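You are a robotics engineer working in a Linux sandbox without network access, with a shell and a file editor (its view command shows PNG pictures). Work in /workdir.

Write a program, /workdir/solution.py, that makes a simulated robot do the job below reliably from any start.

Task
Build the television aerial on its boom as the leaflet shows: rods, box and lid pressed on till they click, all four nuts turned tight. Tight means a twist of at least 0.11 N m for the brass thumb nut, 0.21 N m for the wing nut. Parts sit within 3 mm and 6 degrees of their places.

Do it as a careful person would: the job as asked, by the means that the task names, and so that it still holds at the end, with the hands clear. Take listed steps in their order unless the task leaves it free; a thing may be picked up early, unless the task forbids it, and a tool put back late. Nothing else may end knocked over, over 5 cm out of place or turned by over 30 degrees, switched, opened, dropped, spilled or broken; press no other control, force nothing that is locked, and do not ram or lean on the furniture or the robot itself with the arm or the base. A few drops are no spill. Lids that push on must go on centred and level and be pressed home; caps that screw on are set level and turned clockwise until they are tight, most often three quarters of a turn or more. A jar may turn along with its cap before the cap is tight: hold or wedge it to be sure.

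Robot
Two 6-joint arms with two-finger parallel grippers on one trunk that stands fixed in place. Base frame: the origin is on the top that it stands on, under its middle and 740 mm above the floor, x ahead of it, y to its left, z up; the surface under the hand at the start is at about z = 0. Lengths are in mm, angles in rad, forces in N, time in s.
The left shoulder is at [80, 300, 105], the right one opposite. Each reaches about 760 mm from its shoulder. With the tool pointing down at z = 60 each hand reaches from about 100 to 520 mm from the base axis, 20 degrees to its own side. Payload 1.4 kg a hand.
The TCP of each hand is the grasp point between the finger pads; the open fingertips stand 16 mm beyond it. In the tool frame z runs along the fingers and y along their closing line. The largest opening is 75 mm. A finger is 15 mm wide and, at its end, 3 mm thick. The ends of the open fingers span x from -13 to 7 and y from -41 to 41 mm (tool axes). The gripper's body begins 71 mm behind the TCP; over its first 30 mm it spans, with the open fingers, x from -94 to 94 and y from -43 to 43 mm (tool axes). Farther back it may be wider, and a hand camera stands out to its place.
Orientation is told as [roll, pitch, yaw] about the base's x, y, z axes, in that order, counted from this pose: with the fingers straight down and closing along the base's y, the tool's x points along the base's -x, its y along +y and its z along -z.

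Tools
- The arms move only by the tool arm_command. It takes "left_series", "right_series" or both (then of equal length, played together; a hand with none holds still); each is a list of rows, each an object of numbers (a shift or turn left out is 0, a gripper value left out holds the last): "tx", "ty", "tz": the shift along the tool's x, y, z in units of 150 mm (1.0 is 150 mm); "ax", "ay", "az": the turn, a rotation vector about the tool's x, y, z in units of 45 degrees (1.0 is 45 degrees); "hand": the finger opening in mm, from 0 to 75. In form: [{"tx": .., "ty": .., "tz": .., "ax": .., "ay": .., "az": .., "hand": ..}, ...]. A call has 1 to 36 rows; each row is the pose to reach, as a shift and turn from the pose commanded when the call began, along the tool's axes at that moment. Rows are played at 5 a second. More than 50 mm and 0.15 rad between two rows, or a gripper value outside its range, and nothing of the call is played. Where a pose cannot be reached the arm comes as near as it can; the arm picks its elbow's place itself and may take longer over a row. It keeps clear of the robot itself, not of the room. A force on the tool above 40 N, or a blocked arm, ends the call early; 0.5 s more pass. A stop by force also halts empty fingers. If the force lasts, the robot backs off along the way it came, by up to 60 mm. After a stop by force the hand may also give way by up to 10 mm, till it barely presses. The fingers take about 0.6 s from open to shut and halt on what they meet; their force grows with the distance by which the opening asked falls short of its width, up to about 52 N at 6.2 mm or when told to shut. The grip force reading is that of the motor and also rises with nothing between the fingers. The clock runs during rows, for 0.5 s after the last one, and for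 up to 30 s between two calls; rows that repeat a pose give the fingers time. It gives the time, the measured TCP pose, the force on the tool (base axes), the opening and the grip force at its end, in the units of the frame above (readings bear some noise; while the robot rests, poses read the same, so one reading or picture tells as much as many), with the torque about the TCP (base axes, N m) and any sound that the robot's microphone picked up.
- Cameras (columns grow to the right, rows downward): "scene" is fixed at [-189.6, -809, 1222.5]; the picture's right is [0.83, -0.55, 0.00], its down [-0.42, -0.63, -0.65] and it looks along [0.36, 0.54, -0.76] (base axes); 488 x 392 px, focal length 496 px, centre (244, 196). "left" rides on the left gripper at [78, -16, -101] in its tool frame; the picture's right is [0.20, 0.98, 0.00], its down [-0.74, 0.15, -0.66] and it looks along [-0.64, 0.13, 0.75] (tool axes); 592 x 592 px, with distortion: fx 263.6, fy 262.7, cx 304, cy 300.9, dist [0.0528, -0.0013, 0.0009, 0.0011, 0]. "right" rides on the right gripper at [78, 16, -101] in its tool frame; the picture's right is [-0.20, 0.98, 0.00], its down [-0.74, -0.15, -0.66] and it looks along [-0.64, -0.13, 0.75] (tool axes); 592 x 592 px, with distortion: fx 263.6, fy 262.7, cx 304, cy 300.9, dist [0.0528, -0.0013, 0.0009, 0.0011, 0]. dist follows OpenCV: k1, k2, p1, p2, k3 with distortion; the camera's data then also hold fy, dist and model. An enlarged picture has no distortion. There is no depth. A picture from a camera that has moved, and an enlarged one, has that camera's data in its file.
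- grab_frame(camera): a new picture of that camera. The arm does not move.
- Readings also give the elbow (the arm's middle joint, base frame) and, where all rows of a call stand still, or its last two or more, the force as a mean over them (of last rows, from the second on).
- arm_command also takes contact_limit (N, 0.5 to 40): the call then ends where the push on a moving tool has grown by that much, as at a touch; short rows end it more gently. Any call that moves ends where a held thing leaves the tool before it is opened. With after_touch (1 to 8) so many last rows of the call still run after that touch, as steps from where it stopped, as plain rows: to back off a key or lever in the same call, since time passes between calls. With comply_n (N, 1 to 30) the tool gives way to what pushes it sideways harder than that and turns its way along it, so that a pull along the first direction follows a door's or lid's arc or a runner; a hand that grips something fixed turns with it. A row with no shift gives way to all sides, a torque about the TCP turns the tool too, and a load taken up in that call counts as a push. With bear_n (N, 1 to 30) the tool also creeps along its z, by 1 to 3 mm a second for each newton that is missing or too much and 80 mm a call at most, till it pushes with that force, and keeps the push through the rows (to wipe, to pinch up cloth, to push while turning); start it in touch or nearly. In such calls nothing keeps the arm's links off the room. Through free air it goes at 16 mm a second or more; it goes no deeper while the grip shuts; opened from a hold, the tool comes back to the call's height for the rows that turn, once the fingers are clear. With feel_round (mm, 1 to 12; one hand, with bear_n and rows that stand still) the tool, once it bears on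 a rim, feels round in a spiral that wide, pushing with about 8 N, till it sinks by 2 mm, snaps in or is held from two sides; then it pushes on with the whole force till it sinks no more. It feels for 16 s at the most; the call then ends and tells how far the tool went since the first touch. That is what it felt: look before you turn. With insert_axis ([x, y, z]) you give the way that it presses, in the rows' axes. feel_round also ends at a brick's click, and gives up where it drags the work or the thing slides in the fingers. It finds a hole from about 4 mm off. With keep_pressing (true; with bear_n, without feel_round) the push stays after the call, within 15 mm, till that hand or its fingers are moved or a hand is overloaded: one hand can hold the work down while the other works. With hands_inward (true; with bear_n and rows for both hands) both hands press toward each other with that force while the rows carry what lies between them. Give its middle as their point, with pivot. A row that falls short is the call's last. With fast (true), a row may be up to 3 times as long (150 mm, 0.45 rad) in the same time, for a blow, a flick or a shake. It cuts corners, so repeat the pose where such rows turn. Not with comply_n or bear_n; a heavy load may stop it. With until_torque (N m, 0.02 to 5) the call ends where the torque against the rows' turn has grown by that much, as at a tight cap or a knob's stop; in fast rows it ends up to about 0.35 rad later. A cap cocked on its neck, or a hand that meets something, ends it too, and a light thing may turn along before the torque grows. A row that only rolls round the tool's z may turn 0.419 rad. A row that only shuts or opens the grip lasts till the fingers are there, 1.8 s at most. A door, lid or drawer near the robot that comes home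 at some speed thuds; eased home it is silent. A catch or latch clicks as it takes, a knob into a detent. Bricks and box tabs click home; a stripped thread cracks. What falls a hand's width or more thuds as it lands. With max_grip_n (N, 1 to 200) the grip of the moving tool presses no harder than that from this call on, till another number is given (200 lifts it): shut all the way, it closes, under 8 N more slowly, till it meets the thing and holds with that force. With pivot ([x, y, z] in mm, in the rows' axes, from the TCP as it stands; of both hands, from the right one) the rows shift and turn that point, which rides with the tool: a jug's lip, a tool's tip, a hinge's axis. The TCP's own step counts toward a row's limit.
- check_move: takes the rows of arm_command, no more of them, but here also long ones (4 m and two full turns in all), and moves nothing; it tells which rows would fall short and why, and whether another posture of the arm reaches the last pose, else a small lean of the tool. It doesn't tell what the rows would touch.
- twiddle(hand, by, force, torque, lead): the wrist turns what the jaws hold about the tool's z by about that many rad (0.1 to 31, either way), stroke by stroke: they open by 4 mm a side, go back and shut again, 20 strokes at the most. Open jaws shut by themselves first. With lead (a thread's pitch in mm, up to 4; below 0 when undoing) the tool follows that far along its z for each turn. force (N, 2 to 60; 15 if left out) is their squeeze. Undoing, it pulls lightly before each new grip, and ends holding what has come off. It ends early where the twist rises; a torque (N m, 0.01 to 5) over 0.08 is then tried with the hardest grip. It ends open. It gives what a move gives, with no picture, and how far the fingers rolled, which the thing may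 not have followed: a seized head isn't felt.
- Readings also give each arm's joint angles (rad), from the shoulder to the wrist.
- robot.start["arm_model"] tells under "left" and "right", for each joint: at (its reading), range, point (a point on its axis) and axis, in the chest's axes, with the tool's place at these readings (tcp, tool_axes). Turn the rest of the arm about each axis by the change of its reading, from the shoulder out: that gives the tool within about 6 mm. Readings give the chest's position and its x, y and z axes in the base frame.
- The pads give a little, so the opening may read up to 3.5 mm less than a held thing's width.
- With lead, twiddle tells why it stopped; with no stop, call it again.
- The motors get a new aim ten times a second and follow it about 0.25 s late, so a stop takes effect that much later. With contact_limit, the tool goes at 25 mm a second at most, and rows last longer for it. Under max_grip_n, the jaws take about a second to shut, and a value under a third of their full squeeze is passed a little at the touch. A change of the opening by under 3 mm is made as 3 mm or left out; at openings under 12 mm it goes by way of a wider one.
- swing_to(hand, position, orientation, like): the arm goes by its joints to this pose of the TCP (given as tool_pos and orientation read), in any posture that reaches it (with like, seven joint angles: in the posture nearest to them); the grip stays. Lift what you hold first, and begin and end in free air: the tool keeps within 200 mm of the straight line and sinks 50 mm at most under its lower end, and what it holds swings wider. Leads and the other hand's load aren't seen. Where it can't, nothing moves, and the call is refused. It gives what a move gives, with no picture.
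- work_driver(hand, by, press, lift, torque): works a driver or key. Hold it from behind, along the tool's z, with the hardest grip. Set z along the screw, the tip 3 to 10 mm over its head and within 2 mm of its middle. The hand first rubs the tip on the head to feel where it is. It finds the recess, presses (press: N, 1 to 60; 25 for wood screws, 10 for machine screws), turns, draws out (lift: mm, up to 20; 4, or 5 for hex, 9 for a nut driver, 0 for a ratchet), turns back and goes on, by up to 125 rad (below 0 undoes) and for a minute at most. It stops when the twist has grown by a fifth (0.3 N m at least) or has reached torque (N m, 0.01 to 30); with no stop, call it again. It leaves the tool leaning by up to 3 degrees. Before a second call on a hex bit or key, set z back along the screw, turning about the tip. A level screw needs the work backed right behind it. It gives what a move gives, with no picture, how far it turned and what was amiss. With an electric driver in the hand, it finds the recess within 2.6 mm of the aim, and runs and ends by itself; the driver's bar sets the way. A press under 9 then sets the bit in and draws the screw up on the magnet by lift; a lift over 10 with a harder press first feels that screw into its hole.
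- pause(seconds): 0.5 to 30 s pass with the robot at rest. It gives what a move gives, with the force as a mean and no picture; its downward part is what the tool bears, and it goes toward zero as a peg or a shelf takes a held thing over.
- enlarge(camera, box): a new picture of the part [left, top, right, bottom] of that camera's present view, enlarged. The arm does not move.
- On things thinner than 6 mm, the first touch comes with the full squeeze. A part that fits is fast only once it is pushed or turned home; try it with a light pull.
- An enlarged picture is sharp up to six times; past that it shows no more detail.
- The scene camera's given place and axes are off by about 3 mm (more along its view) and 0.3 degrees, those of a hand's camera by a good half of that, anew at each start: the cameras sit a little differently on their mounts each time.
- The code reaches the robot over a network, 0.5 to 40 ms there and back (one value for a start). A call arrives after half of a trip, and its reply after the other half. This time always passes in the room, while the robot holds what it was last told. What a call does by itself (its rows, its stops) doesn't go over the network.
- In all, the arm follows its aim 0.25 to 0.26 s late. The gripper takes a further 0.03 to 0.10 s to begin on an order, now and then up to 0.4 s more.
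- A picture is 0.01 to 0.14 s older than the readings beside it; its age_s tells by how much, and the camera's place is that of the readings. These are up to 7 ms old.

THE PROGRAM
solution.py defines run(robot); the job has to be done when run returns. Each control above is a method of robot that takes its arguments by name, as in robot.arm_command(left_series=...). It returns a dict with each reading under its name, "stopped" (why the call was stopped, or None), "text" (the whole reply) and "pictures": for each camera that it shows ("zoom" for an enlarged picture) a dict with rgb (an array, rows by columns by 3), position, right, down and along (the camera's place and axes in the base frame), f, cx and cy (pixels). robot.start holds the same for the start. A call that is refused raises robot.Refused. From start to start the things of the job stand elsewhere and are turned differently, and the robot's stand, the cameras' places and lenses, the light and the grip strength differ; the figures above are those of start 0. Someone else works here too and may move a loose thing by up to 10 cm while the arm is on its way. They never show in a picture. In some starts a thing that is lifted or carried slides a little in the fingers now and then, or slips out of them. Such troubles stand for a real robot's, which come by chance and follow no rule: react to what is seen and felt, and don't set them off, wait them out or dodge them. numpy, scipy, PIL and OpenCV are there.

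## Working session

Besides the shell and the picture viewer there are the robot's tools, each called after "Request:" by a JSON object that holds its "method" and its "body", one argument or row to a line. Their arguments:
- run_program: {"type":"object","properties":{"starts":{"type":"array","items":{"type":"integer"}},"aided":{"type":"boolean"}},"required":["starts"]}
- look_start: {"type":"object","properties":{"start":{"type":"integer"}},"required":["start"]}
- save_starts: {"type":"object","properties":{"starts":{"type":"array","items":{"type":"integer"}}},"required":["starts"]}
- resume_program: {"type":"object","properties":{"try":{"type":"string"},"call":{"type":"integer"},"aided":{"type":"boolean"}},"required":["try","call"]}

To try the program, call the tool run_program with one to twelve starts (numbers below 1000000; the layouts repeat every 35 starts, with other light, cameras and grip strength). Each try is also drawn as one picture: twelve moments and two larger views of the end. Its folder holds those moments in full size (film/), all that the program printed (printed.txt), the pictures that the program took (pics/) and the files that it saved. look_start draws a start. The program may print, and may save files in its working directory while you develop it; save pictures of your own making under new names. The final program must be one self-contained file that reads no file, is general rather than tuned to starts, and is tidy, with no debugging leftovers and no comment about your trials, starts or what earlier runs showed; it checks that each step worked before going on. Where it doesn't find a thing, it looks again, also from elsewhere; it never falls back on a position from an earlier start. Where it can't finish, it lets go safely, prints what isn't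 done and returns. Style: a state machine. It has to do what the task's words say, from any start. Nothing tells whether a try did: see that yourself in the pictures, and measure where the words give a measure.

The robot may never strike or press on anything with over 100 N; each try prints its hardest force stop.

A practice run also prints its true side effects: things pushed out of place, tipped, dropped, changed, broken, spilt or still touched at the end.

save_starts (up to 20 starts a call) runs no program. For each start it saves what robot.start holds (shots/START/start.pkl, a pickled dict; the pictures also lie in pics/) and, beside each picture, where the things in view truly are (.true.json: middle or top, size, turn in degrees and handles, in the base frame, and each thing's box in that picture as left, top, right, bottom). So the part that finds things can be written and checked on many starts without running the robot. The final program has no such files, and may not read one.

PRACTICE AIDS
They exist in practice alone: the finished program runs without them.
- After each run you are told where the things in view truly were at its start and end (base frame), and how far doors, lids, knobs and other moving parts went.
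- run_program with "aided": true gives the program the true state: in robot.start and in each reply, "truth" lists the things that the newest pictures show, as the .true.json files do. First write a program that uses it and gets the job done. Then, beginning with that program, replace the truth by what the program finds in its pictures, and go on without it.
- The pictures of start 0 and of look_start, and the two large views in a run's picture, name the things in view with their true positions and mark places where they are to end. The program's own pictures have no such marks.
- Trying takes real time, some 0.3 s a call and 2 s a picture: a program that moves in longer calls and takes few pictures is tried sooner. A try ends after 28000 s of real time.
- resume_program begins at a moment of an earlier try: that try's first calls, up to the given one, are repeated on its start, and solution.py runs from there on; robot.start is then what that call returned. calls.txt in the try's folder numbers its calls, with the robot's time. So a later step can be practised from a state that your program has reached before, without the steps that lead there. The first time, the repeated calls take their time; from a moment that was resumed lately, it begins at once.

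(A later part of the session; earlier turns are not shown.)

View /workdir/runs/003_start0/film.png

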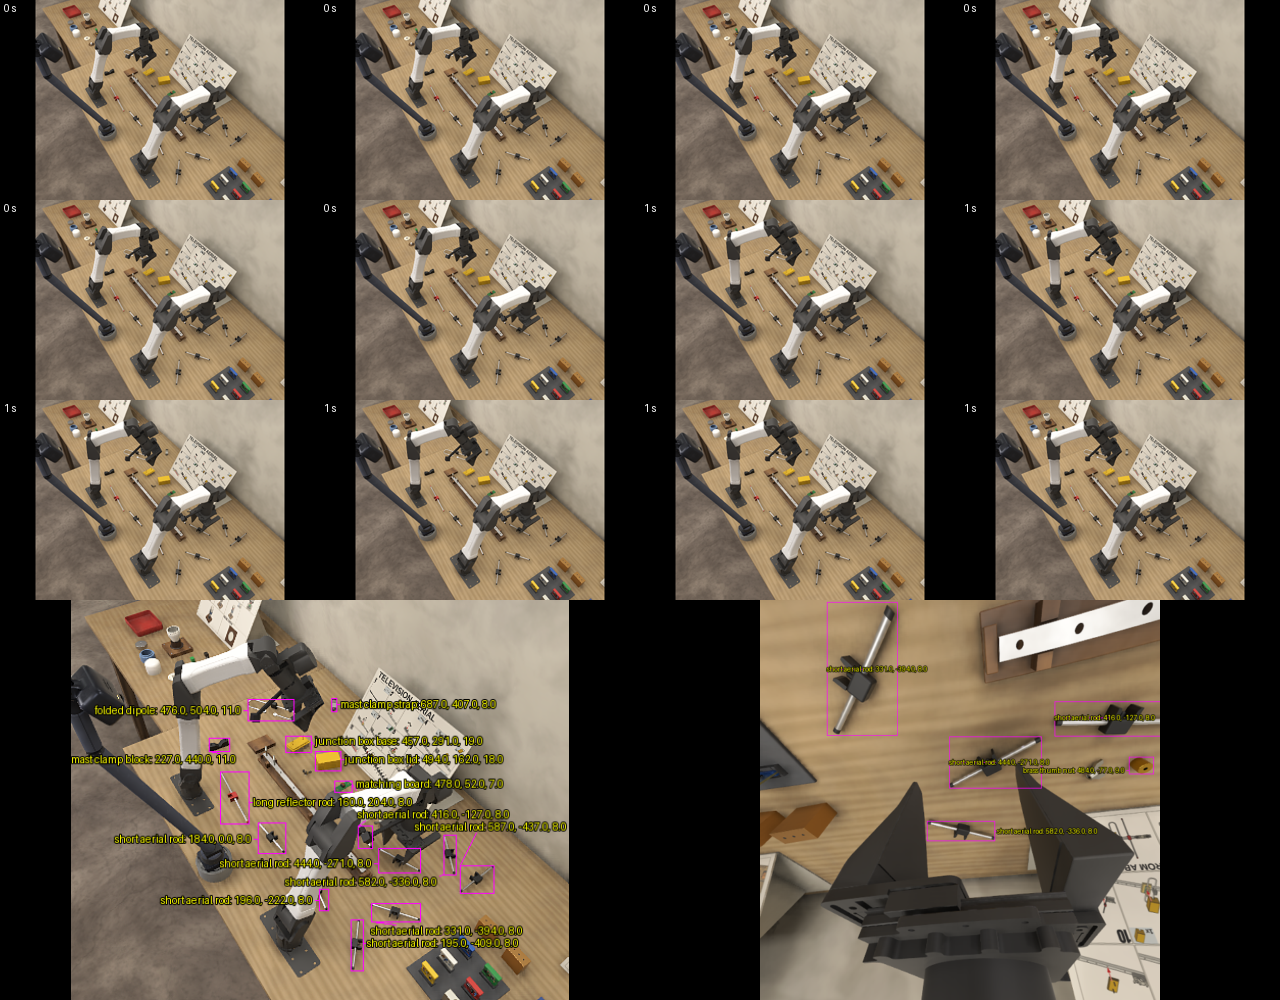

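View /workdir/runs/003_start0/pics/003_left.png

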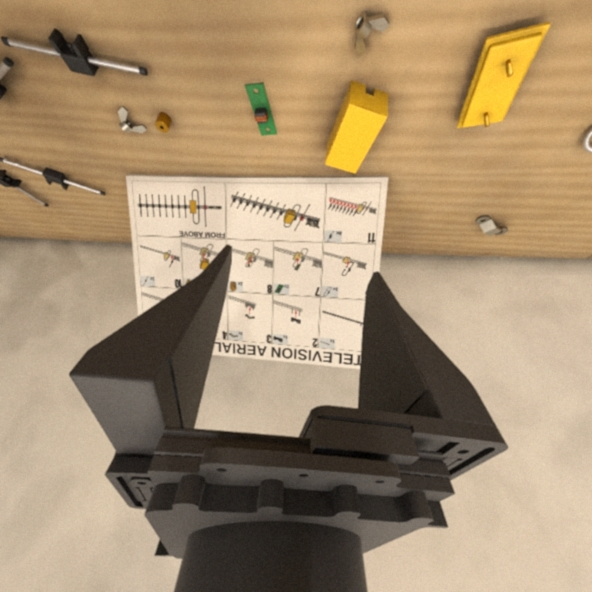

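View /workdir/runs/003_start0/pics/001_zoom.png

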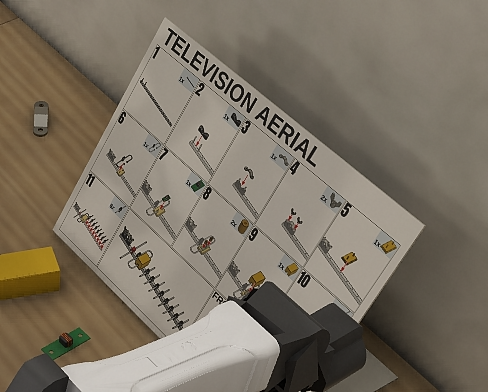

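```bash
cd /workdir; cat > solution.py <<'EOF'
import numpy as np, cv2
from scipy.spatial.transform import Rotation as Rot
from PIL import Image
def run(robot):
    r=robot.swing_to(hand='right',position=[300,-420,200],orientation=[0,0,0])
    r=robot.swing_to(hand='left',position=[480,80,400],orientation=[0,-1.15,-0.2]); print(r['text'])
    r=robot.grab_frame(camera='left');print(r['text'])
    for y in (20,110,200):
      for x in (100,190,280,370):
        r=robot.enlarge(camera='left',box=[x,y,x+110,y+110])
EOF
```

```text
(no output)
```

Request:
{"method": "run_program", "body": {
  "starts": [0]
}}

```text
start 0: the program crashed; ended at 0 s after 1 calls; force stops 0; side effects: none; picture: runs/004_start0/film.png
truly, at the start (base frame, mm): folded dipole middle [476.0, 504.0, 11.0], turned -149.0 degrees; matching board middle [478.0, 52.0, 7.0], turned -87.0 degrees; mast clamp block middle [227.0, 440.0, 11.0], turned 176.0 degrees; mast clamp strap middle [687.0, 407.0, 8.0], turned 54.0 degrees; short aerial rod middle [195.0, -409.0, 8.0], turned 138.0 degrees; short aerial rod middle [196.0, -222.0, 8.0], turned -12.0 degrees; short aerial rod middle [444.0, -271.0, 8.0], turned 22.0 degrees; short aerial rod middle [582.0, -336.0, 8.0], turned 149.0 degrees; short aerial rod middle [331.0, -394.0, 8.0], turned 36.0 degrees; short aerial rod middle [587.0, -437.0, 8.0], turned -104.0 degrees; short aerial rod middle [184.0, 0.0, 8.0], turned -176.0 degrees; short aerial rod middle [416.0, -127.0, 8.0], turned -11.0 degrees; long reflector rod middle [160.0, 204.0, 8.0], turned -6.0 degrees; junction box base middle [457.0, 291.0, 19.0], turned -83.0 degrees; brass thumb nut middle [484.0, -77.0, 9.0], turned 167.0 degrees; junction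 box lid middle [494.0, 162.0, 18.0], turned 69.0 degrees
truly, at the end (base frame, mm): folded dipole middle [476.0, 504.0, 11.0], turned -149.0 degrees; matching board middle [478.0, 52.0, 7.0], turned -87.0 degrees; mast clamp block middle [227.0, 440.0, 11.0], turned 176.0 degrees; mast clamp strap middle [687.0, 407.0, 8.0], turned 54.0 degrees; short aerial rod middle [195.0, -409.0, 8.0], turned 138.0 degrees; short aerial rod middle [196.0, -222.0, 8.0], turned -12.0 degrees; short aerial rod middle [444.0, -271.0, 8.0], turned 22.0 degrees; short aerial rod middle [582.0, -336.0, 8.0], turned 149.0 degrees; short aerial rod middle [331.0, -394.0, 8.0], turned 36.0 degrees; short aerial rod middle [587.0, -437.0, 8.0], turned -104.0 degrees; short aerial rod middle [184.0, 0.0, 8.0], turned -176.0 degrees; short aerial rod middle [416.0, -127.0, 8.0], turned -11.0 degrees; long reflector rod middle [160.0, 204.0, 8.0], turned -6.0 degrees; junction box base middle [457.0, 291.0, 19.0], turned -83.0 degrees; brass thumb nut middle [484.0, -77.0, 9.0], turned 167.0 degrees; junction box lid middle [494.0, 162.0, 18.0], turned 69.0 degrees
Traceback (most recent call last):
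  File "solution.py", line 5, in run
    r=robot.swing_to(hand='right',position=[300,-420,200],orientation=[0,0,0])
Refused: it found no way there; nothing moved
```

```bash
cd /workdir; mkdir -p dev; cat > dev/kin.py <<'EOF'
import numpy as np, pickle
from scipy.spatial.transform import Rotation as Rot
R0=np.diag([-1.,1.,-1.])
def ori2R(o): return Rot.from_euler('xyz',o).as_matrix()@R0
def R2ori(R): return Rot.from_matrix(R@R0.T).as_euler('xyz')
def rv(v): return Rot.from_rotvec(v).as_matrix()
class Kin:
    def __init__(s,start,side):
        m=start['arm_model'][side]; c=np.array(start['chest position'])
        s.idx=[0,1,3,4,5,6]
        s.at=np.array(m['at'])[s.idx]; s.rng=np.array(m['range'])[s.idx]
        s.pt=np.array(m['point'])[s.idx]+c; s.ax=np.array(m['axis'])[s.idx]; s.ax/=np.linalg.norm(s.ax,axis=1)[:,None]
        s.tcp=np.array(m['tcp'])+c; s.R=Rot.from_matrix(np.array(m['tool_axes']).T).as_matrix()
    def fk(s,q,jac=False):
        R=np.eye(3);t=np.zeros(3);A=[];P=[]
        for i in range(6):
            A.append(R@s.ax[i]);P.append(R@s.pt[i]+t)
            Ri=rv(s.ax[i]*(q[i]-s.at[i])); t=t+R@(s.pt[i]-Ri@s.pt[i]); R=R@Ri
        p=R@s.tcp+t; Rt=R@s.R
        if jac:
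            J=np.array([np.r_[np.cross(A[i],p-P[i]),A[i]] for i in range(6)]).T
            return p,Rt,J,np.array(P)
        return p,Rt
    def ik(s,p,R,q0=None):
        q=np.array(s.at if q0 is None else q0,float)
        for it in range(60):
            pp,RR,J,_=s.fk(q,True)
            e=np.r_[p-pp,200*Rot.from_matrix(R@RR.T).as_rotvec()]
            if np.linalg.norm(e)<.01:break
            J[3:]*=200
            dq=np.linalg.solve(J.T@J+25*np.eye(6),J.T@e); dq*=min(1,.4/np.abs(dq).max())
            q+=dq
        return q,np.linalg.norm(e),np.minimum(q-s.rng[:,0],s.rng[:,1]-q)
if __name__=='__main__':
    st=pickle.load(open('shots/0/start.pkl','rb'))
    k=Kin(st,'left')
    print(ori2R(st['left_orientation']),k.R)
    print(k.fk(np.array([0.449, 0.211, 1.051, 1.426, 1.621, 0.129]))[0])
    p,R,J,P=k.fk(np.array([0,0,np.pi/2,np.pi/2,np.pi/2,0]),True); print(p,R,P.round(1),J.round(2))
    for pitch in (0,-0.2,-0.4,-0.6,0.3):
      print('pitch',pitch)
      for z in (10,60,100,140,180,220,260,300):
        ok=[]
        for r in range(80,800,20):
            q,e,m=k.ik(np.array([60+r,300,z]),ori2R([0,pitch,0]))
            if e<1 and m.min()>0: ok.append(r)
        print(z,ok[:1],ok[-1:])
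EOF
python3 dev/kin.py
```

```text
[[-0.99960603 -0.0023358  -0.02797027]
 [-0.00199921  0.99992533 -0.01205568]
 [ 0.02799634 -0.01199501 -0.99953605]] [[-0.99960115 -0.00167737 -0.02819101]
 [-0.00132194  0.99991947 -0.01262172]
 [ 0.02820991 -0.01257942 -0.99952287]]
[382.45896317 147.69630105 259.52991802]
[281.0740654  300.03397687 188.66965563] [[-9.99999997e-01  7.10927215e-05  1.61569939e-05]
 [ 7.10933377e-05  9.99999997e-01  3.81391575e-05]
 [-1.61542824e-05  3.81403061e-05 -9.99999999e-01]] [[ 60.1 300.   64. ]
 [ 80.1 300.  104.9]
 [ 80.1 300.  368.9]
 [325.1 300.  428.9]
 [364.6 300.  354.9]
 [325.1 300.  319.7]] [[ 3.0000e-02  8.3770e+01 -1.8021e+02 -2.4025e+02  0.0000e+00 -1.0000e-02]
 [-2.2097e+02 -0.0000e+00  0.0000e+00  0.0000e+00  1.6623e+02 -4.4020e+01]
 [ 0.0000e+00 -2.0097e+02 -2.0098e+02  4.4050e+01  1.0000e-02 -0.0000e+00]
 [ 0.0000e+00  0.0000e+00  0.0000e+00  0.0000e+00  1.0000e+00 -0.0000e+00]
 [ 0.0000e+00  1.0000e+00  1.0000e+00  1.0000e+00 -0.0000e+00 -0.0000e+00]
 [-1.0000e+00  0.0000e+00 -0.0000e+00 -0.0000e+00 -0.0000e+00  1.0000e+00]]
pitch 0
10 [80] [460]
60 [80] [440]
100 [80] [400]
140 [100] [360]
180 [220] [220]
220 [] []
260 [] []
300 [] []
pitch -0.2
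10 [80] [520]
60 [80] [500]
100 [80] [480]
140 [80] [440]
180 [120] [400]
220 [220] [300]
260 [] []
300 [] []
pitch -0.4
10 [80] [560]
60 [80] [540]
100 [80] [520]
140 [80] [500]
180 [80] [480]
220 [140] [440]
260 [200] [360]
300 [] []
pitch -0.6
10 [80] [620]
60 [80] [600]
100 [80] [580]
140 [80] [560]
180 [80] [540]
220 [100] [500]
260 [120] [460]
300 [180] [400]
pitch 0.3
10 [80] [360]
60 [80] [320]
100 [80] [260]
140 [] []
180 [] []
220 [] []
260 [] []
300 [] []
```

```bash
cd /workdir; cat > solution.py <<'EOF'
import numpy as np, cv2
from scipy.spatial.transform import Rotation as Rot
from PIL import Image
def run(robot):
    r=robot.swing_to(hand='right',position=[300,-420,150],orientation=[0,-0.1,-0.4])
    r=robot.swing_to(hand='left',position=[480,80,400],orientation=[0,-1.15,-0.3]); print(r['text'])
    r=robot.grab_frame(camera='left');print(r['text'])
    for y in (20,110,200):
      for x in (100,190,280,370):
        r=robot.enlarge(camera='left',box=[x,y,x+110,y+110])
EOF
```

```text
(no output)
```

Request:
{"method": "run_program", "body": {
  "starts": [0],
  "aided": true
}}

```text
start 0: the program ran to its end; ended at 2 s after 15 calls; force stops 0; side effects: none; picture: runs/005_start0/film.png
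truly, at the start (base frame, mm): folded dipole middle [476.0, 504.0, 11.0], turned -149.0 degrees; matching board middle [478.0, 52.0, 7.0], turned -87.0 degrees; mast clamp block middle [227.0, 440.0, 11.0], turned 176.0 degrees; mast clamp strap middle [687.0, 407.0, 8.0], turned 54.0 degrees; short aerial rod middle [195.0, -409.0, 8.0], turned 138.0 degrees; short aerial rod middle [196.0, -222.0, 8.0], turned -12.0 degrees; short aerial rod middle [444.0, -271.0, 8.0], turned 22.0 degrees; short aerial rod middle [582.0, -336.0, 8.0], turned 149.0 degrees; short aerial rod middle [331.0, -394.0, 8.0], turned 36.0 degrees; short aerial rod middle [587.0, -437.0, 8.0], turned -104.0 degrees; short aerial rod middle [184.0, 0.0, 8.0], turned -176.0 degrees; short aerial rod middle [416.0, -127.0, 8.0], turned -11.0 degrees; long reflector rod middle [160.0, 204.0, 8.0], turned -6.0 degrees; junction box base middle [457.0, 291.0, 19.0], turned -83.0 degrees; brass thumb nut middle [484.0, -77.0, 9.0], turned 167.0 degrees; junction box lid middle [494.0, 162.0, 18.0], turned 69.0 degrees
truly, at the end (base frame, mm): folded dipole middle [476.0, 504.0, 11.0], turned -149.0 degrees; matching board middle [478.0, 52.0, 7.0], turned -87.0 degrees; mast clamp block middle [227.0, 440.0, 11.0], turned 176.0 degrees; mast clamp strap middle [687.0, 407.0, 8.0], turned 54.0 degrees; short aerial rod middle [195.0, -409.0, 8.0], turned 138.0 degrees; short aerial rod middle [196.0, -222.0, 8.0], turned -12.0 degrees; short aerial rod middle [444.0, -271.0, 8.0], turned 22.0 degrees; short aerial rod middle [582.0, -336.0, 8.0], turned 149.0 degrees; short aerial rod middle [331.0, -394.0, 8.0], turned 36.0 degrees; short aerial rod middle [587.0, -437.0, 8.0], turned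 -104.0 degrees; short aerial rod middle [184.0, 0.0, 8.0], turned -176.0 degrees; long reflector rod middle [160.0, 204.0, 8.0], turned -6.0 degrees; junction box base middle [457.0, 291.0, 19.0], turned -83.0 degrees; junction box lid middle [494.0, 162.0, 18.0], turned 69.0 degrees; wing nut middle [487.0, -127.0, 5.0], turned -158.0 degrees; yellow plug-in module middle [287.0, -572.0, 32.0], turned -90.0 degrees
clock: 2.2
left_tool_pos: [479.6, 78.9, 403.5]
left_orientation: [-0.002, -1.159, -0.309]
left_contact_force: [-3.5, 3.5, -6.6]
left_torque: [-0.04, -0.07, -0.13]
left_finger_gap: 75.0
left_gripper_force: 0.1
left_joint angles: [0.553, 0.323, 0.0, 0.663, 1.007, 1.792, 0.099]
left_elbow: [147.9, 245.1, 355.1]
right_tool_pos: [301.7, -421.0, 149.4]
right_orientation: [-0.007, -0.1, -0.405]
right_contact_force: [3.2, -0.9, 1.7]
right_torque: [-0.03, 0.04, -0.04]
right_finger_gap: 75.0
right_gripper_force: 0.0
right_joint angles: [-0.454, 0.073, 0.0, 1.641, 1.33, 1.573, -0.049]
right_elbow: [95.1, -316.9, 368.2]
chest position: [0.1, 0.0, 104.9]
chest axes: [[1.0, 0.0, 0.0], [0.0, 1.0, 0.0], [0.0, 0.0, 1.0]]
taken
```

```bash
cd /workdir; mkdir -p v; python3 -c "
import cv2,json,glob,numpy as np
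fs=sorted(glob.glob('runs/005_start0/pics/*zoom.png'))
S=5.38
W=np.zeros((int(330*S),int(400*S),3),np.uint8)
for f in fs:
    j=json.load(open(f[:-3]+'json'));im=cv2.imread(f)
    k=263.6*S/j['f']
    M=np.array([[k,0,(304-95)*S-k*j['cx']],[0,k,(300.9-10)*S-k*j['cy']]])
    cv2.warpAffine(im,M,W.shape[1::-1],W,cv2.INTER_LINEAR,cv2.BORDER_TRANSPARENT)
W=W[::-1,::-1]
cv2.imwrite('v/leaf.png',W);print(W.shape)
"
```

```text
(1775, 2152, 3)
```

View /workdir/v/leaf.png

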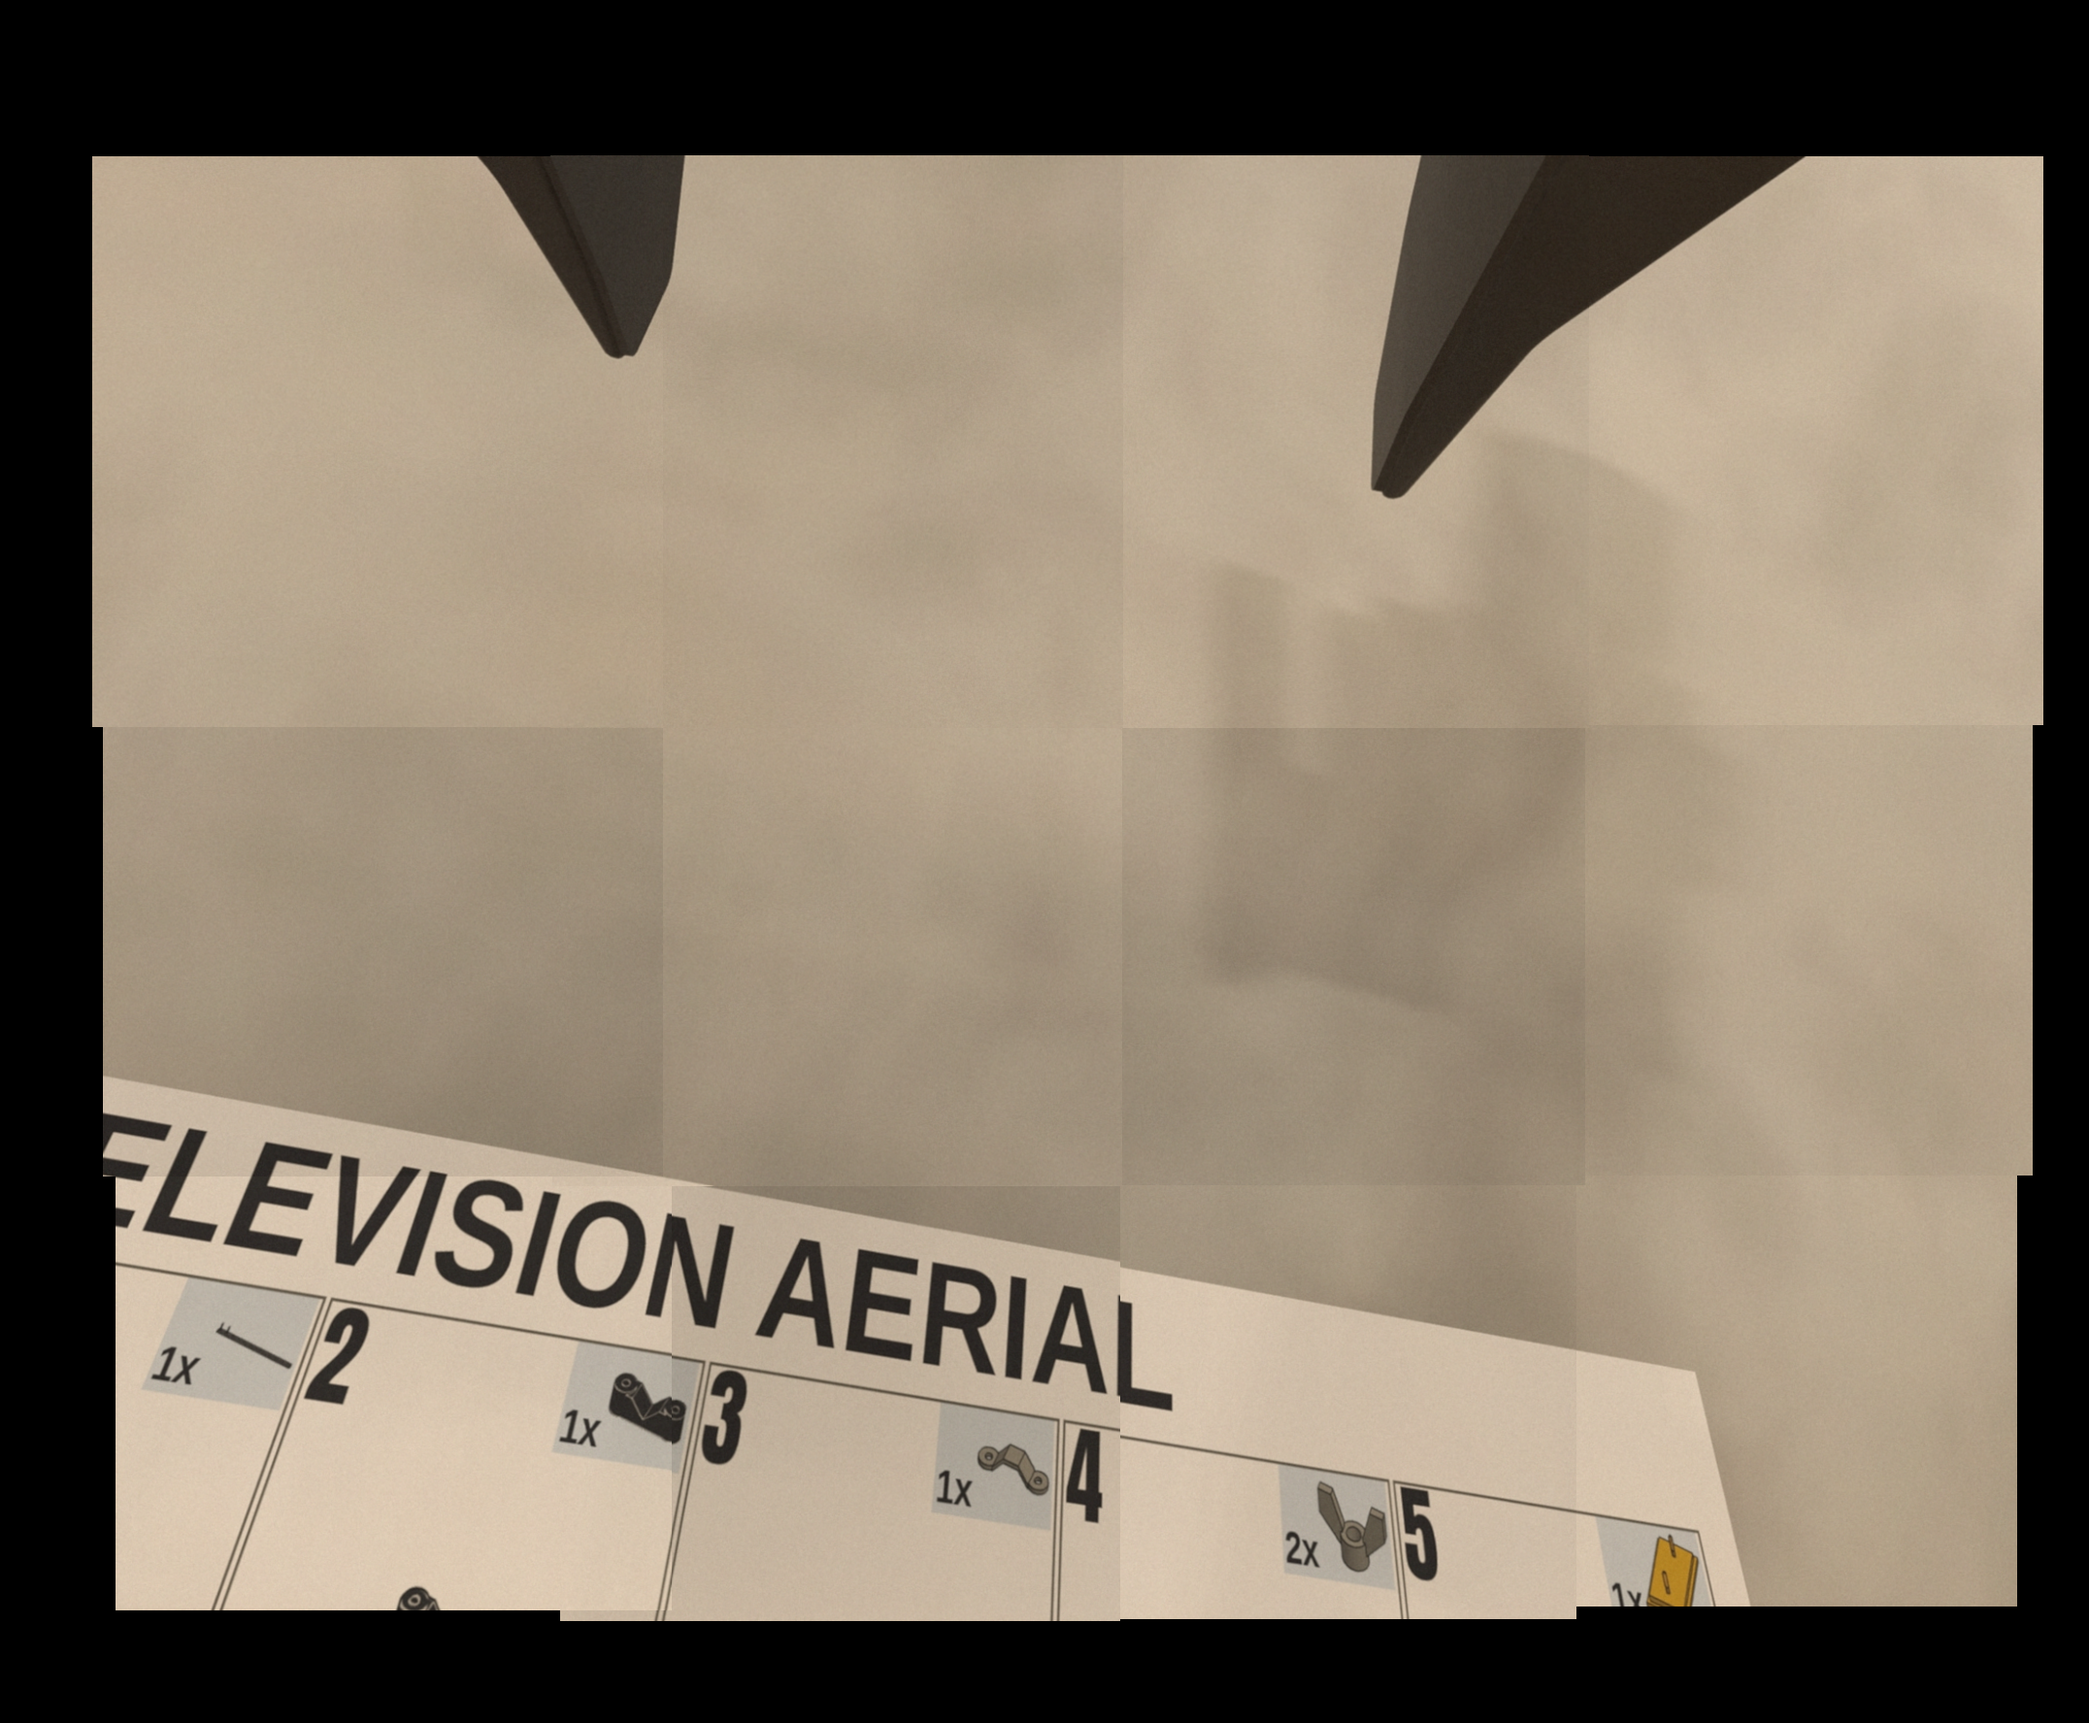

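```bash
cd /workdir; cat > solution.py <<'EOF'
def run(robot):
    r=robot.swing_to(hand='right',position=[300,-420,150],orientation=[0,-0.1,-0.4])
    r=robot.swing_to(hand='left',position=[500,50,300],orientation=[0,-0.72,-0.2]); print(r['text'])
    r=robot.grab_frame(camera='left');print(r['text'])
    for y in (10,130):
      for x in (90,210,330):
        r=robot.enlarge(camera='left',box=[x,y,x+130,y+130])
EOF
cat > dev/mosaic.py <<'EOF'
import cv2,json,glob,numpy as np,sys
fs=sorted(glob.glob(sys.argv[1]+'/pics/*zoom.png'))
S=4.5
W=np.zeros((int(280*S),int(400*S),3),np.uint8)
for f in fs:
    j=json.load(open(f[:-3]+'json'));im=cv2.imread(f)
    k=263.6*S/j['f']
    M=np.array([[k,0,(304-85)*S-k*j['cx']],[0,k,(300.9-10)*S-k*j['cy']]])
    cv2.warpAffine(im,M,W.shape[1::-1],W,cv2.INTER_LINEAR,cv2.BORDER_TRANSPARENT)
W=W[::-1,::-1]
cv2.imwrite('v/leaf.png',W);print(W.shape)
EOF
```

```text
(no output)
```

Request:
{"method": "run_program", "body": {
  "starts": [0],
  "aided": true
}}

```text
start 0: the program crashed; ended at 1 s after 2 calls; force stops 0; side effects: none; picture: runs/006_start0/film.png
truly, at the start (base frame, mm): folded dipole middle [476.0, 504.0, 11.0], turned -149.0 degrees; matching board middle [478.0, 52.0, 7.0], turned -87.0 degrees; mast clamp block middle [227.0, 440.0, 11.0], turned 176.0 degrees; mast clamp strap middle [687.0, 407.0, 8.0], turned 54.0 degrees; short aerial rod middle [195.0, -409.0, 8.0], turned 138.0 degrees; short aerial rod middle [196.0, -222.0, 8.0], turned -12.0 degrees; short aerial rod middle [444.0, -271.0, 8.0], turned 22.0 degrees; short aerial rod middle [582.0, -336.0, 8.0], turned 149.0 degrees; short aerial rod middle [331.0, -394.0, 8.0], turned 36.0 degrees; short aerial rod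 middle [587.0, -437.0, 8.0], turned -104.0 degrees; short aerial rod middle [184.0, 0.0, 8.0], turned -176.0 degrees; short aerial rod middle [416.0, -127.0, 8.0], turned -11.0 degrees; long reflector rod middle [160.0, 204.0, 8.0], turned -6.0 degrees; junction box base middle [457.0, 291.0, 19.0], turned -83.0 degrees; brass thumb nut middle [484.0, -77.0, 9.0], turned 167.0 degrees; junction box lid middle [494.0, 162.0, 18.0], turned 69.0 degrees
truly, at the end (base frame, mm): folded dipole middle [476.0, 504.0, 11.0], turned -149.0 degrees; matching board middle [478.0, 52.0, 7.0], turned -87.0 degrees; mast clamp block middle [227.0, 440.0, 11.0], turned 176.0 degrees; mast clamp strap middle [687.0, 407.0, 8.0], turned 54.0 degrees; short aerial rod middle [195.0, -409.0, 8.0], turned 138.0 degrees; short aerial rod middle [196.0, -222.0, 8.0], turned -12.0 degrees; short aerial rod middle [444.0, -271.0, 8.0], turned 22.0 degrees; short aerial rod middle [582.0, -336.0, 8.0], turned 149.0 degrees; short aerial rod middle [331.0, -394.0, 8.0], turned 36.0 degrees; short aerial rod middle [587.0, -437.0, 8.0], turned -104.0 degrees; short aerial rod middle [184.0, 0.0, 8.0], turned -176.0 degrees; long reflector rod middle [160.0, 204.0, 8.0], turned -6.0 degrees; junction box base middle [457.0, 291.0, 19.0], turned -83.0 degrees; junction box lid middle [494.0, 162.0, 18.0], turned 69.0 degrees; wing nut middle [412.0, 167.0, 5.0], turned 132.0 degrees; wing nut middle [487.0, -127.0, 5.0], turned -158.0 degrees
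Traceback (most recent call last):
  File "solution.py", line 3, in run
    r=robot.swing_to(hand='left',position=[500,50,300],orientation=[0,-0.72,-0.2]); print(r['text'])
Refused: it found no way there; nothing moved
```

```bash
cd /workdir; python3 dev/mosaic.py runs/006_start0
```

```text
(1260, 1800, 3)
```

View /workdir/v/leaf.png

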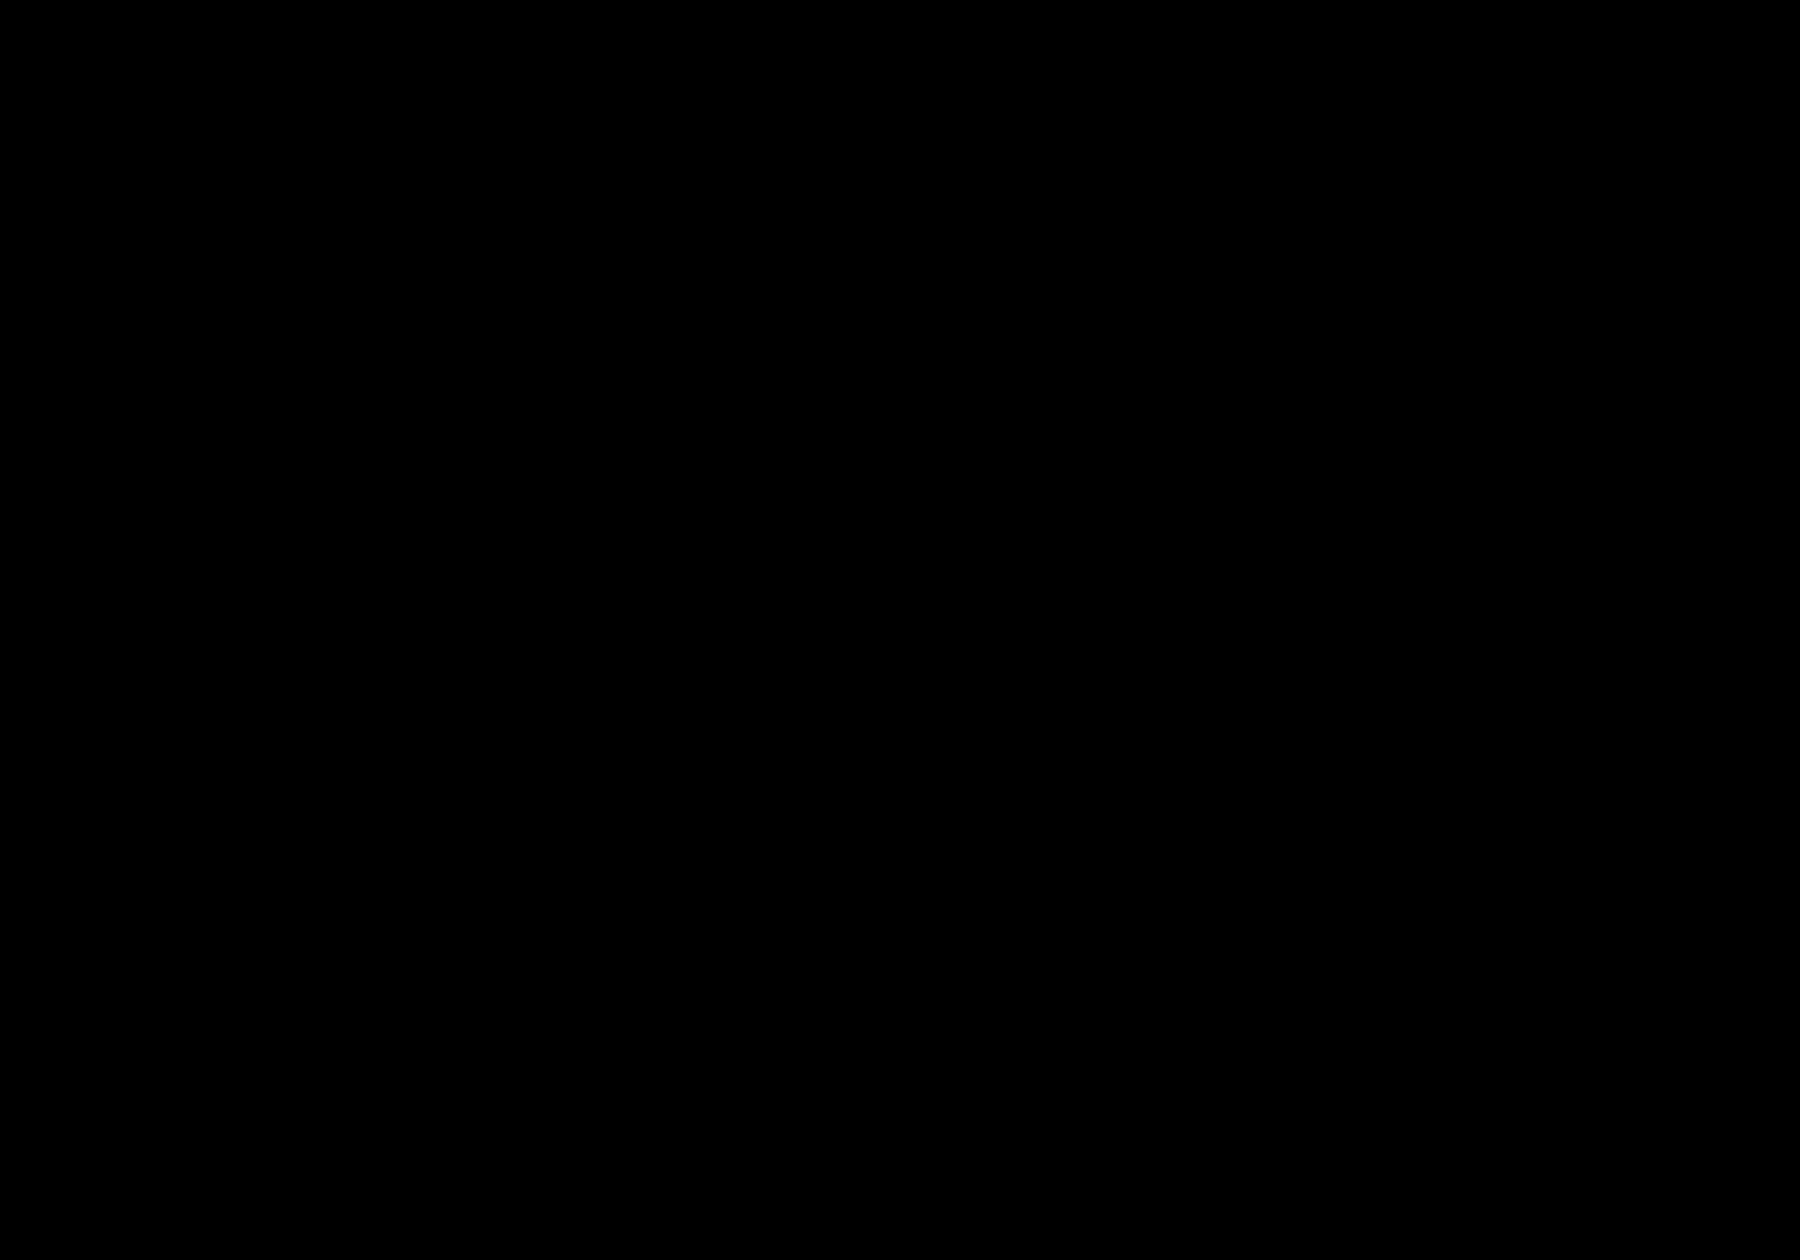

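```bash
cd /workdir; sed -i 's/position=\[500,50,300\],orientation=\[0,-0.72,-0.2\]/position=[470,70,250],orientation=[0,-0.78,-0.2]/' solution.py; python3 -c "
import sys;sys.path.insert(0,'dev')
from kin import *
k=Kin(pickle.load(open('shots/0/start.pkl','rb')),'left')
print(k.ik(np.array([470,70,250]),ori2R([0,-.78,-.2])))
print(k.ik(np.array([500,50,300]),ori2R([0,-.72,-.2])))"
```

```text
(array([0.57878633, 0.33834838, 1.06629265, 0.99368933, 1.8338581 ,
       0.27581484]), np.float64(0.0009136984189874428), array([2.44063367, 1.72114162, 1.03138265, 0.54220067, 1.2728319 ,
       1.78367516]))
(array([0.57185961, 0.5707584 , 0.56987435, 1.29622036, 1.81260355,
       0.28156552]), np.float64(28.93565491368856), array([2.44756039, 1.4887316 , 0.53496435, 0.23966964, 1.29408645,
       1.77792448]))
```

Request:
{"method": "run_program", "body": {
  "starts": [0],
  "aided": true
}}

```text
start 0: the program ran to its end; ended at 2 s after 9 calls; force stops 0; side effects: none; picture: runs/007_start0/film.png
truly, at the start (base frame, mm): folded dipole middle [476.0, 504.0, 11.0], turned -149.0 degrees; matching board middle [478.0, 52.0, 7.0], turned -87.0 degrees; mast clamp block middle [227.0, 440.0, 11.0], turned 176.0 degrees; mast clamp strap middle [687.0, 407.0, 8.0], turned 54.0 degrees; short aerial rod middle [195.0, -409.0, 8.0], turned 138.0 degrees; short aerial rod middle [196.0, -222.0, 8.0], turned -12.0 degrees; short aerial rod middle [444.0, -271.0, 8.0], turned 22.0 degrees; short aerial rod middle [582.0, -336.0, 8.0], turned 149.0 degrees; short aerial rod middle [331.0, -394.0, 8.0], turned 36.0 degrees; short aerial rod middle [587.0, -437.0, 8.0], turned -104.0 degrees; short aerial rod middle [184.0, 0.0, 8.0], turned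 -176.0 degrees; short aerial rod middle [416.0, -127.0, 8.0], turned -11.0 degrees; long reflector rod middle [160.0, 204.0, 8.0], turned -6.0 degrees; junction box base middle [457.0, 291.0, 19.0], turned -83.0 degrees; brass thumb nut middle [484.0, -77.0, 9.0], turned 167.0 degrees; junction box lid middle [494.0, 162.0, 18.0], turned 69.0 degrees
truly, at the end (base frame, mm): folded dipole middle [476.0, 504.0, 11.0], turned -149.0 degrees; matching board middle [478.0, 52.0, 7.0], turned -87.0 degrees; mast clamp block middle [227.0, 440.0, 11.0], turned 176.0 degrees; mast clamp strap middle [687.0, 407.0, 8.0], turned 54.0 degrees; short aerial rod middle [195.0, -409.0, 8.0], turned 138.0 degrees; short aerial rod middle [196.0, -222.0, 8.0], turned -12.0 degrees; short aerial rod middle [444.0, -271.0, 8.0], turned 22.0 degrees; short aerial rod middle [582.0, -336.0, 8.0], turned 149.0 degrees; short aerial rod middle [331.0, -394.0, 8.0], turned 36.0 degrees; short aerial rod middle [587.0, -437.0, 8.0], turned -104.0 degrees; short aerial rod middle [184.0, 0.0, 8.0], turned -176.0 degrees; long reflector rod middle [160.0, 204.0, 8.0], turned -6.0 degrees; junction box base middle [457.0, 291.0, 19.0], turned -83.0 degrees; junction box lid middle [494.0, 162.0, 18.0], turned 69.0 degrees; wing nut middle [487.0, -127.0, 5.0], turned -158.0 degrees; yellow plug-in module middle [287.0, -572.0, 32.0], turned -90.0 degrees
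clock: 2.1
left_tool_pos: [469.3, 68.2, 241.1]
left_orientation: [0.009, -0.759, -0.215]
left_contact_force: [2.8, -1.5, 0.8]
left_torque: [0.02, 0.08, -0.11]
left_finger_gap: 75.0
left_gripper_force: 0.1
left_joint angles: [0.581, 0.347, 0.0, 1.08, 0.991, 1.829, 0.272]
left_elbow: [151.9, 240.1, 353.1]
right_tool_pos: [301.7, -421.0, 149.4]
right_orientation: [-0.007, -0.1, -0.405]
right_contact_force: [2.9, -0.7, 1.5]
right_torque: [-0.03, 0.04, -0.04]
right_finger_gap: 75.0
right_gripper_force: 0.0
right_joint angles: [-0.454, 0.073, 0.0, 1.641, 1.33, 1.573, -0.049]
right_elbow: [95.1, -316.9, 368.2]
chest position: [0.1, 0.0, 104.9]
chest axes: [[1.0, 0.0, 0.0], [0.0, 1.0, 0.0], [0.0, 0.0, 1.0]]
taken
```

```bash
cd /workdir; python3 dev/mosaic.py runs/007_start0
```

```text
(1260, 1800, 3)
```

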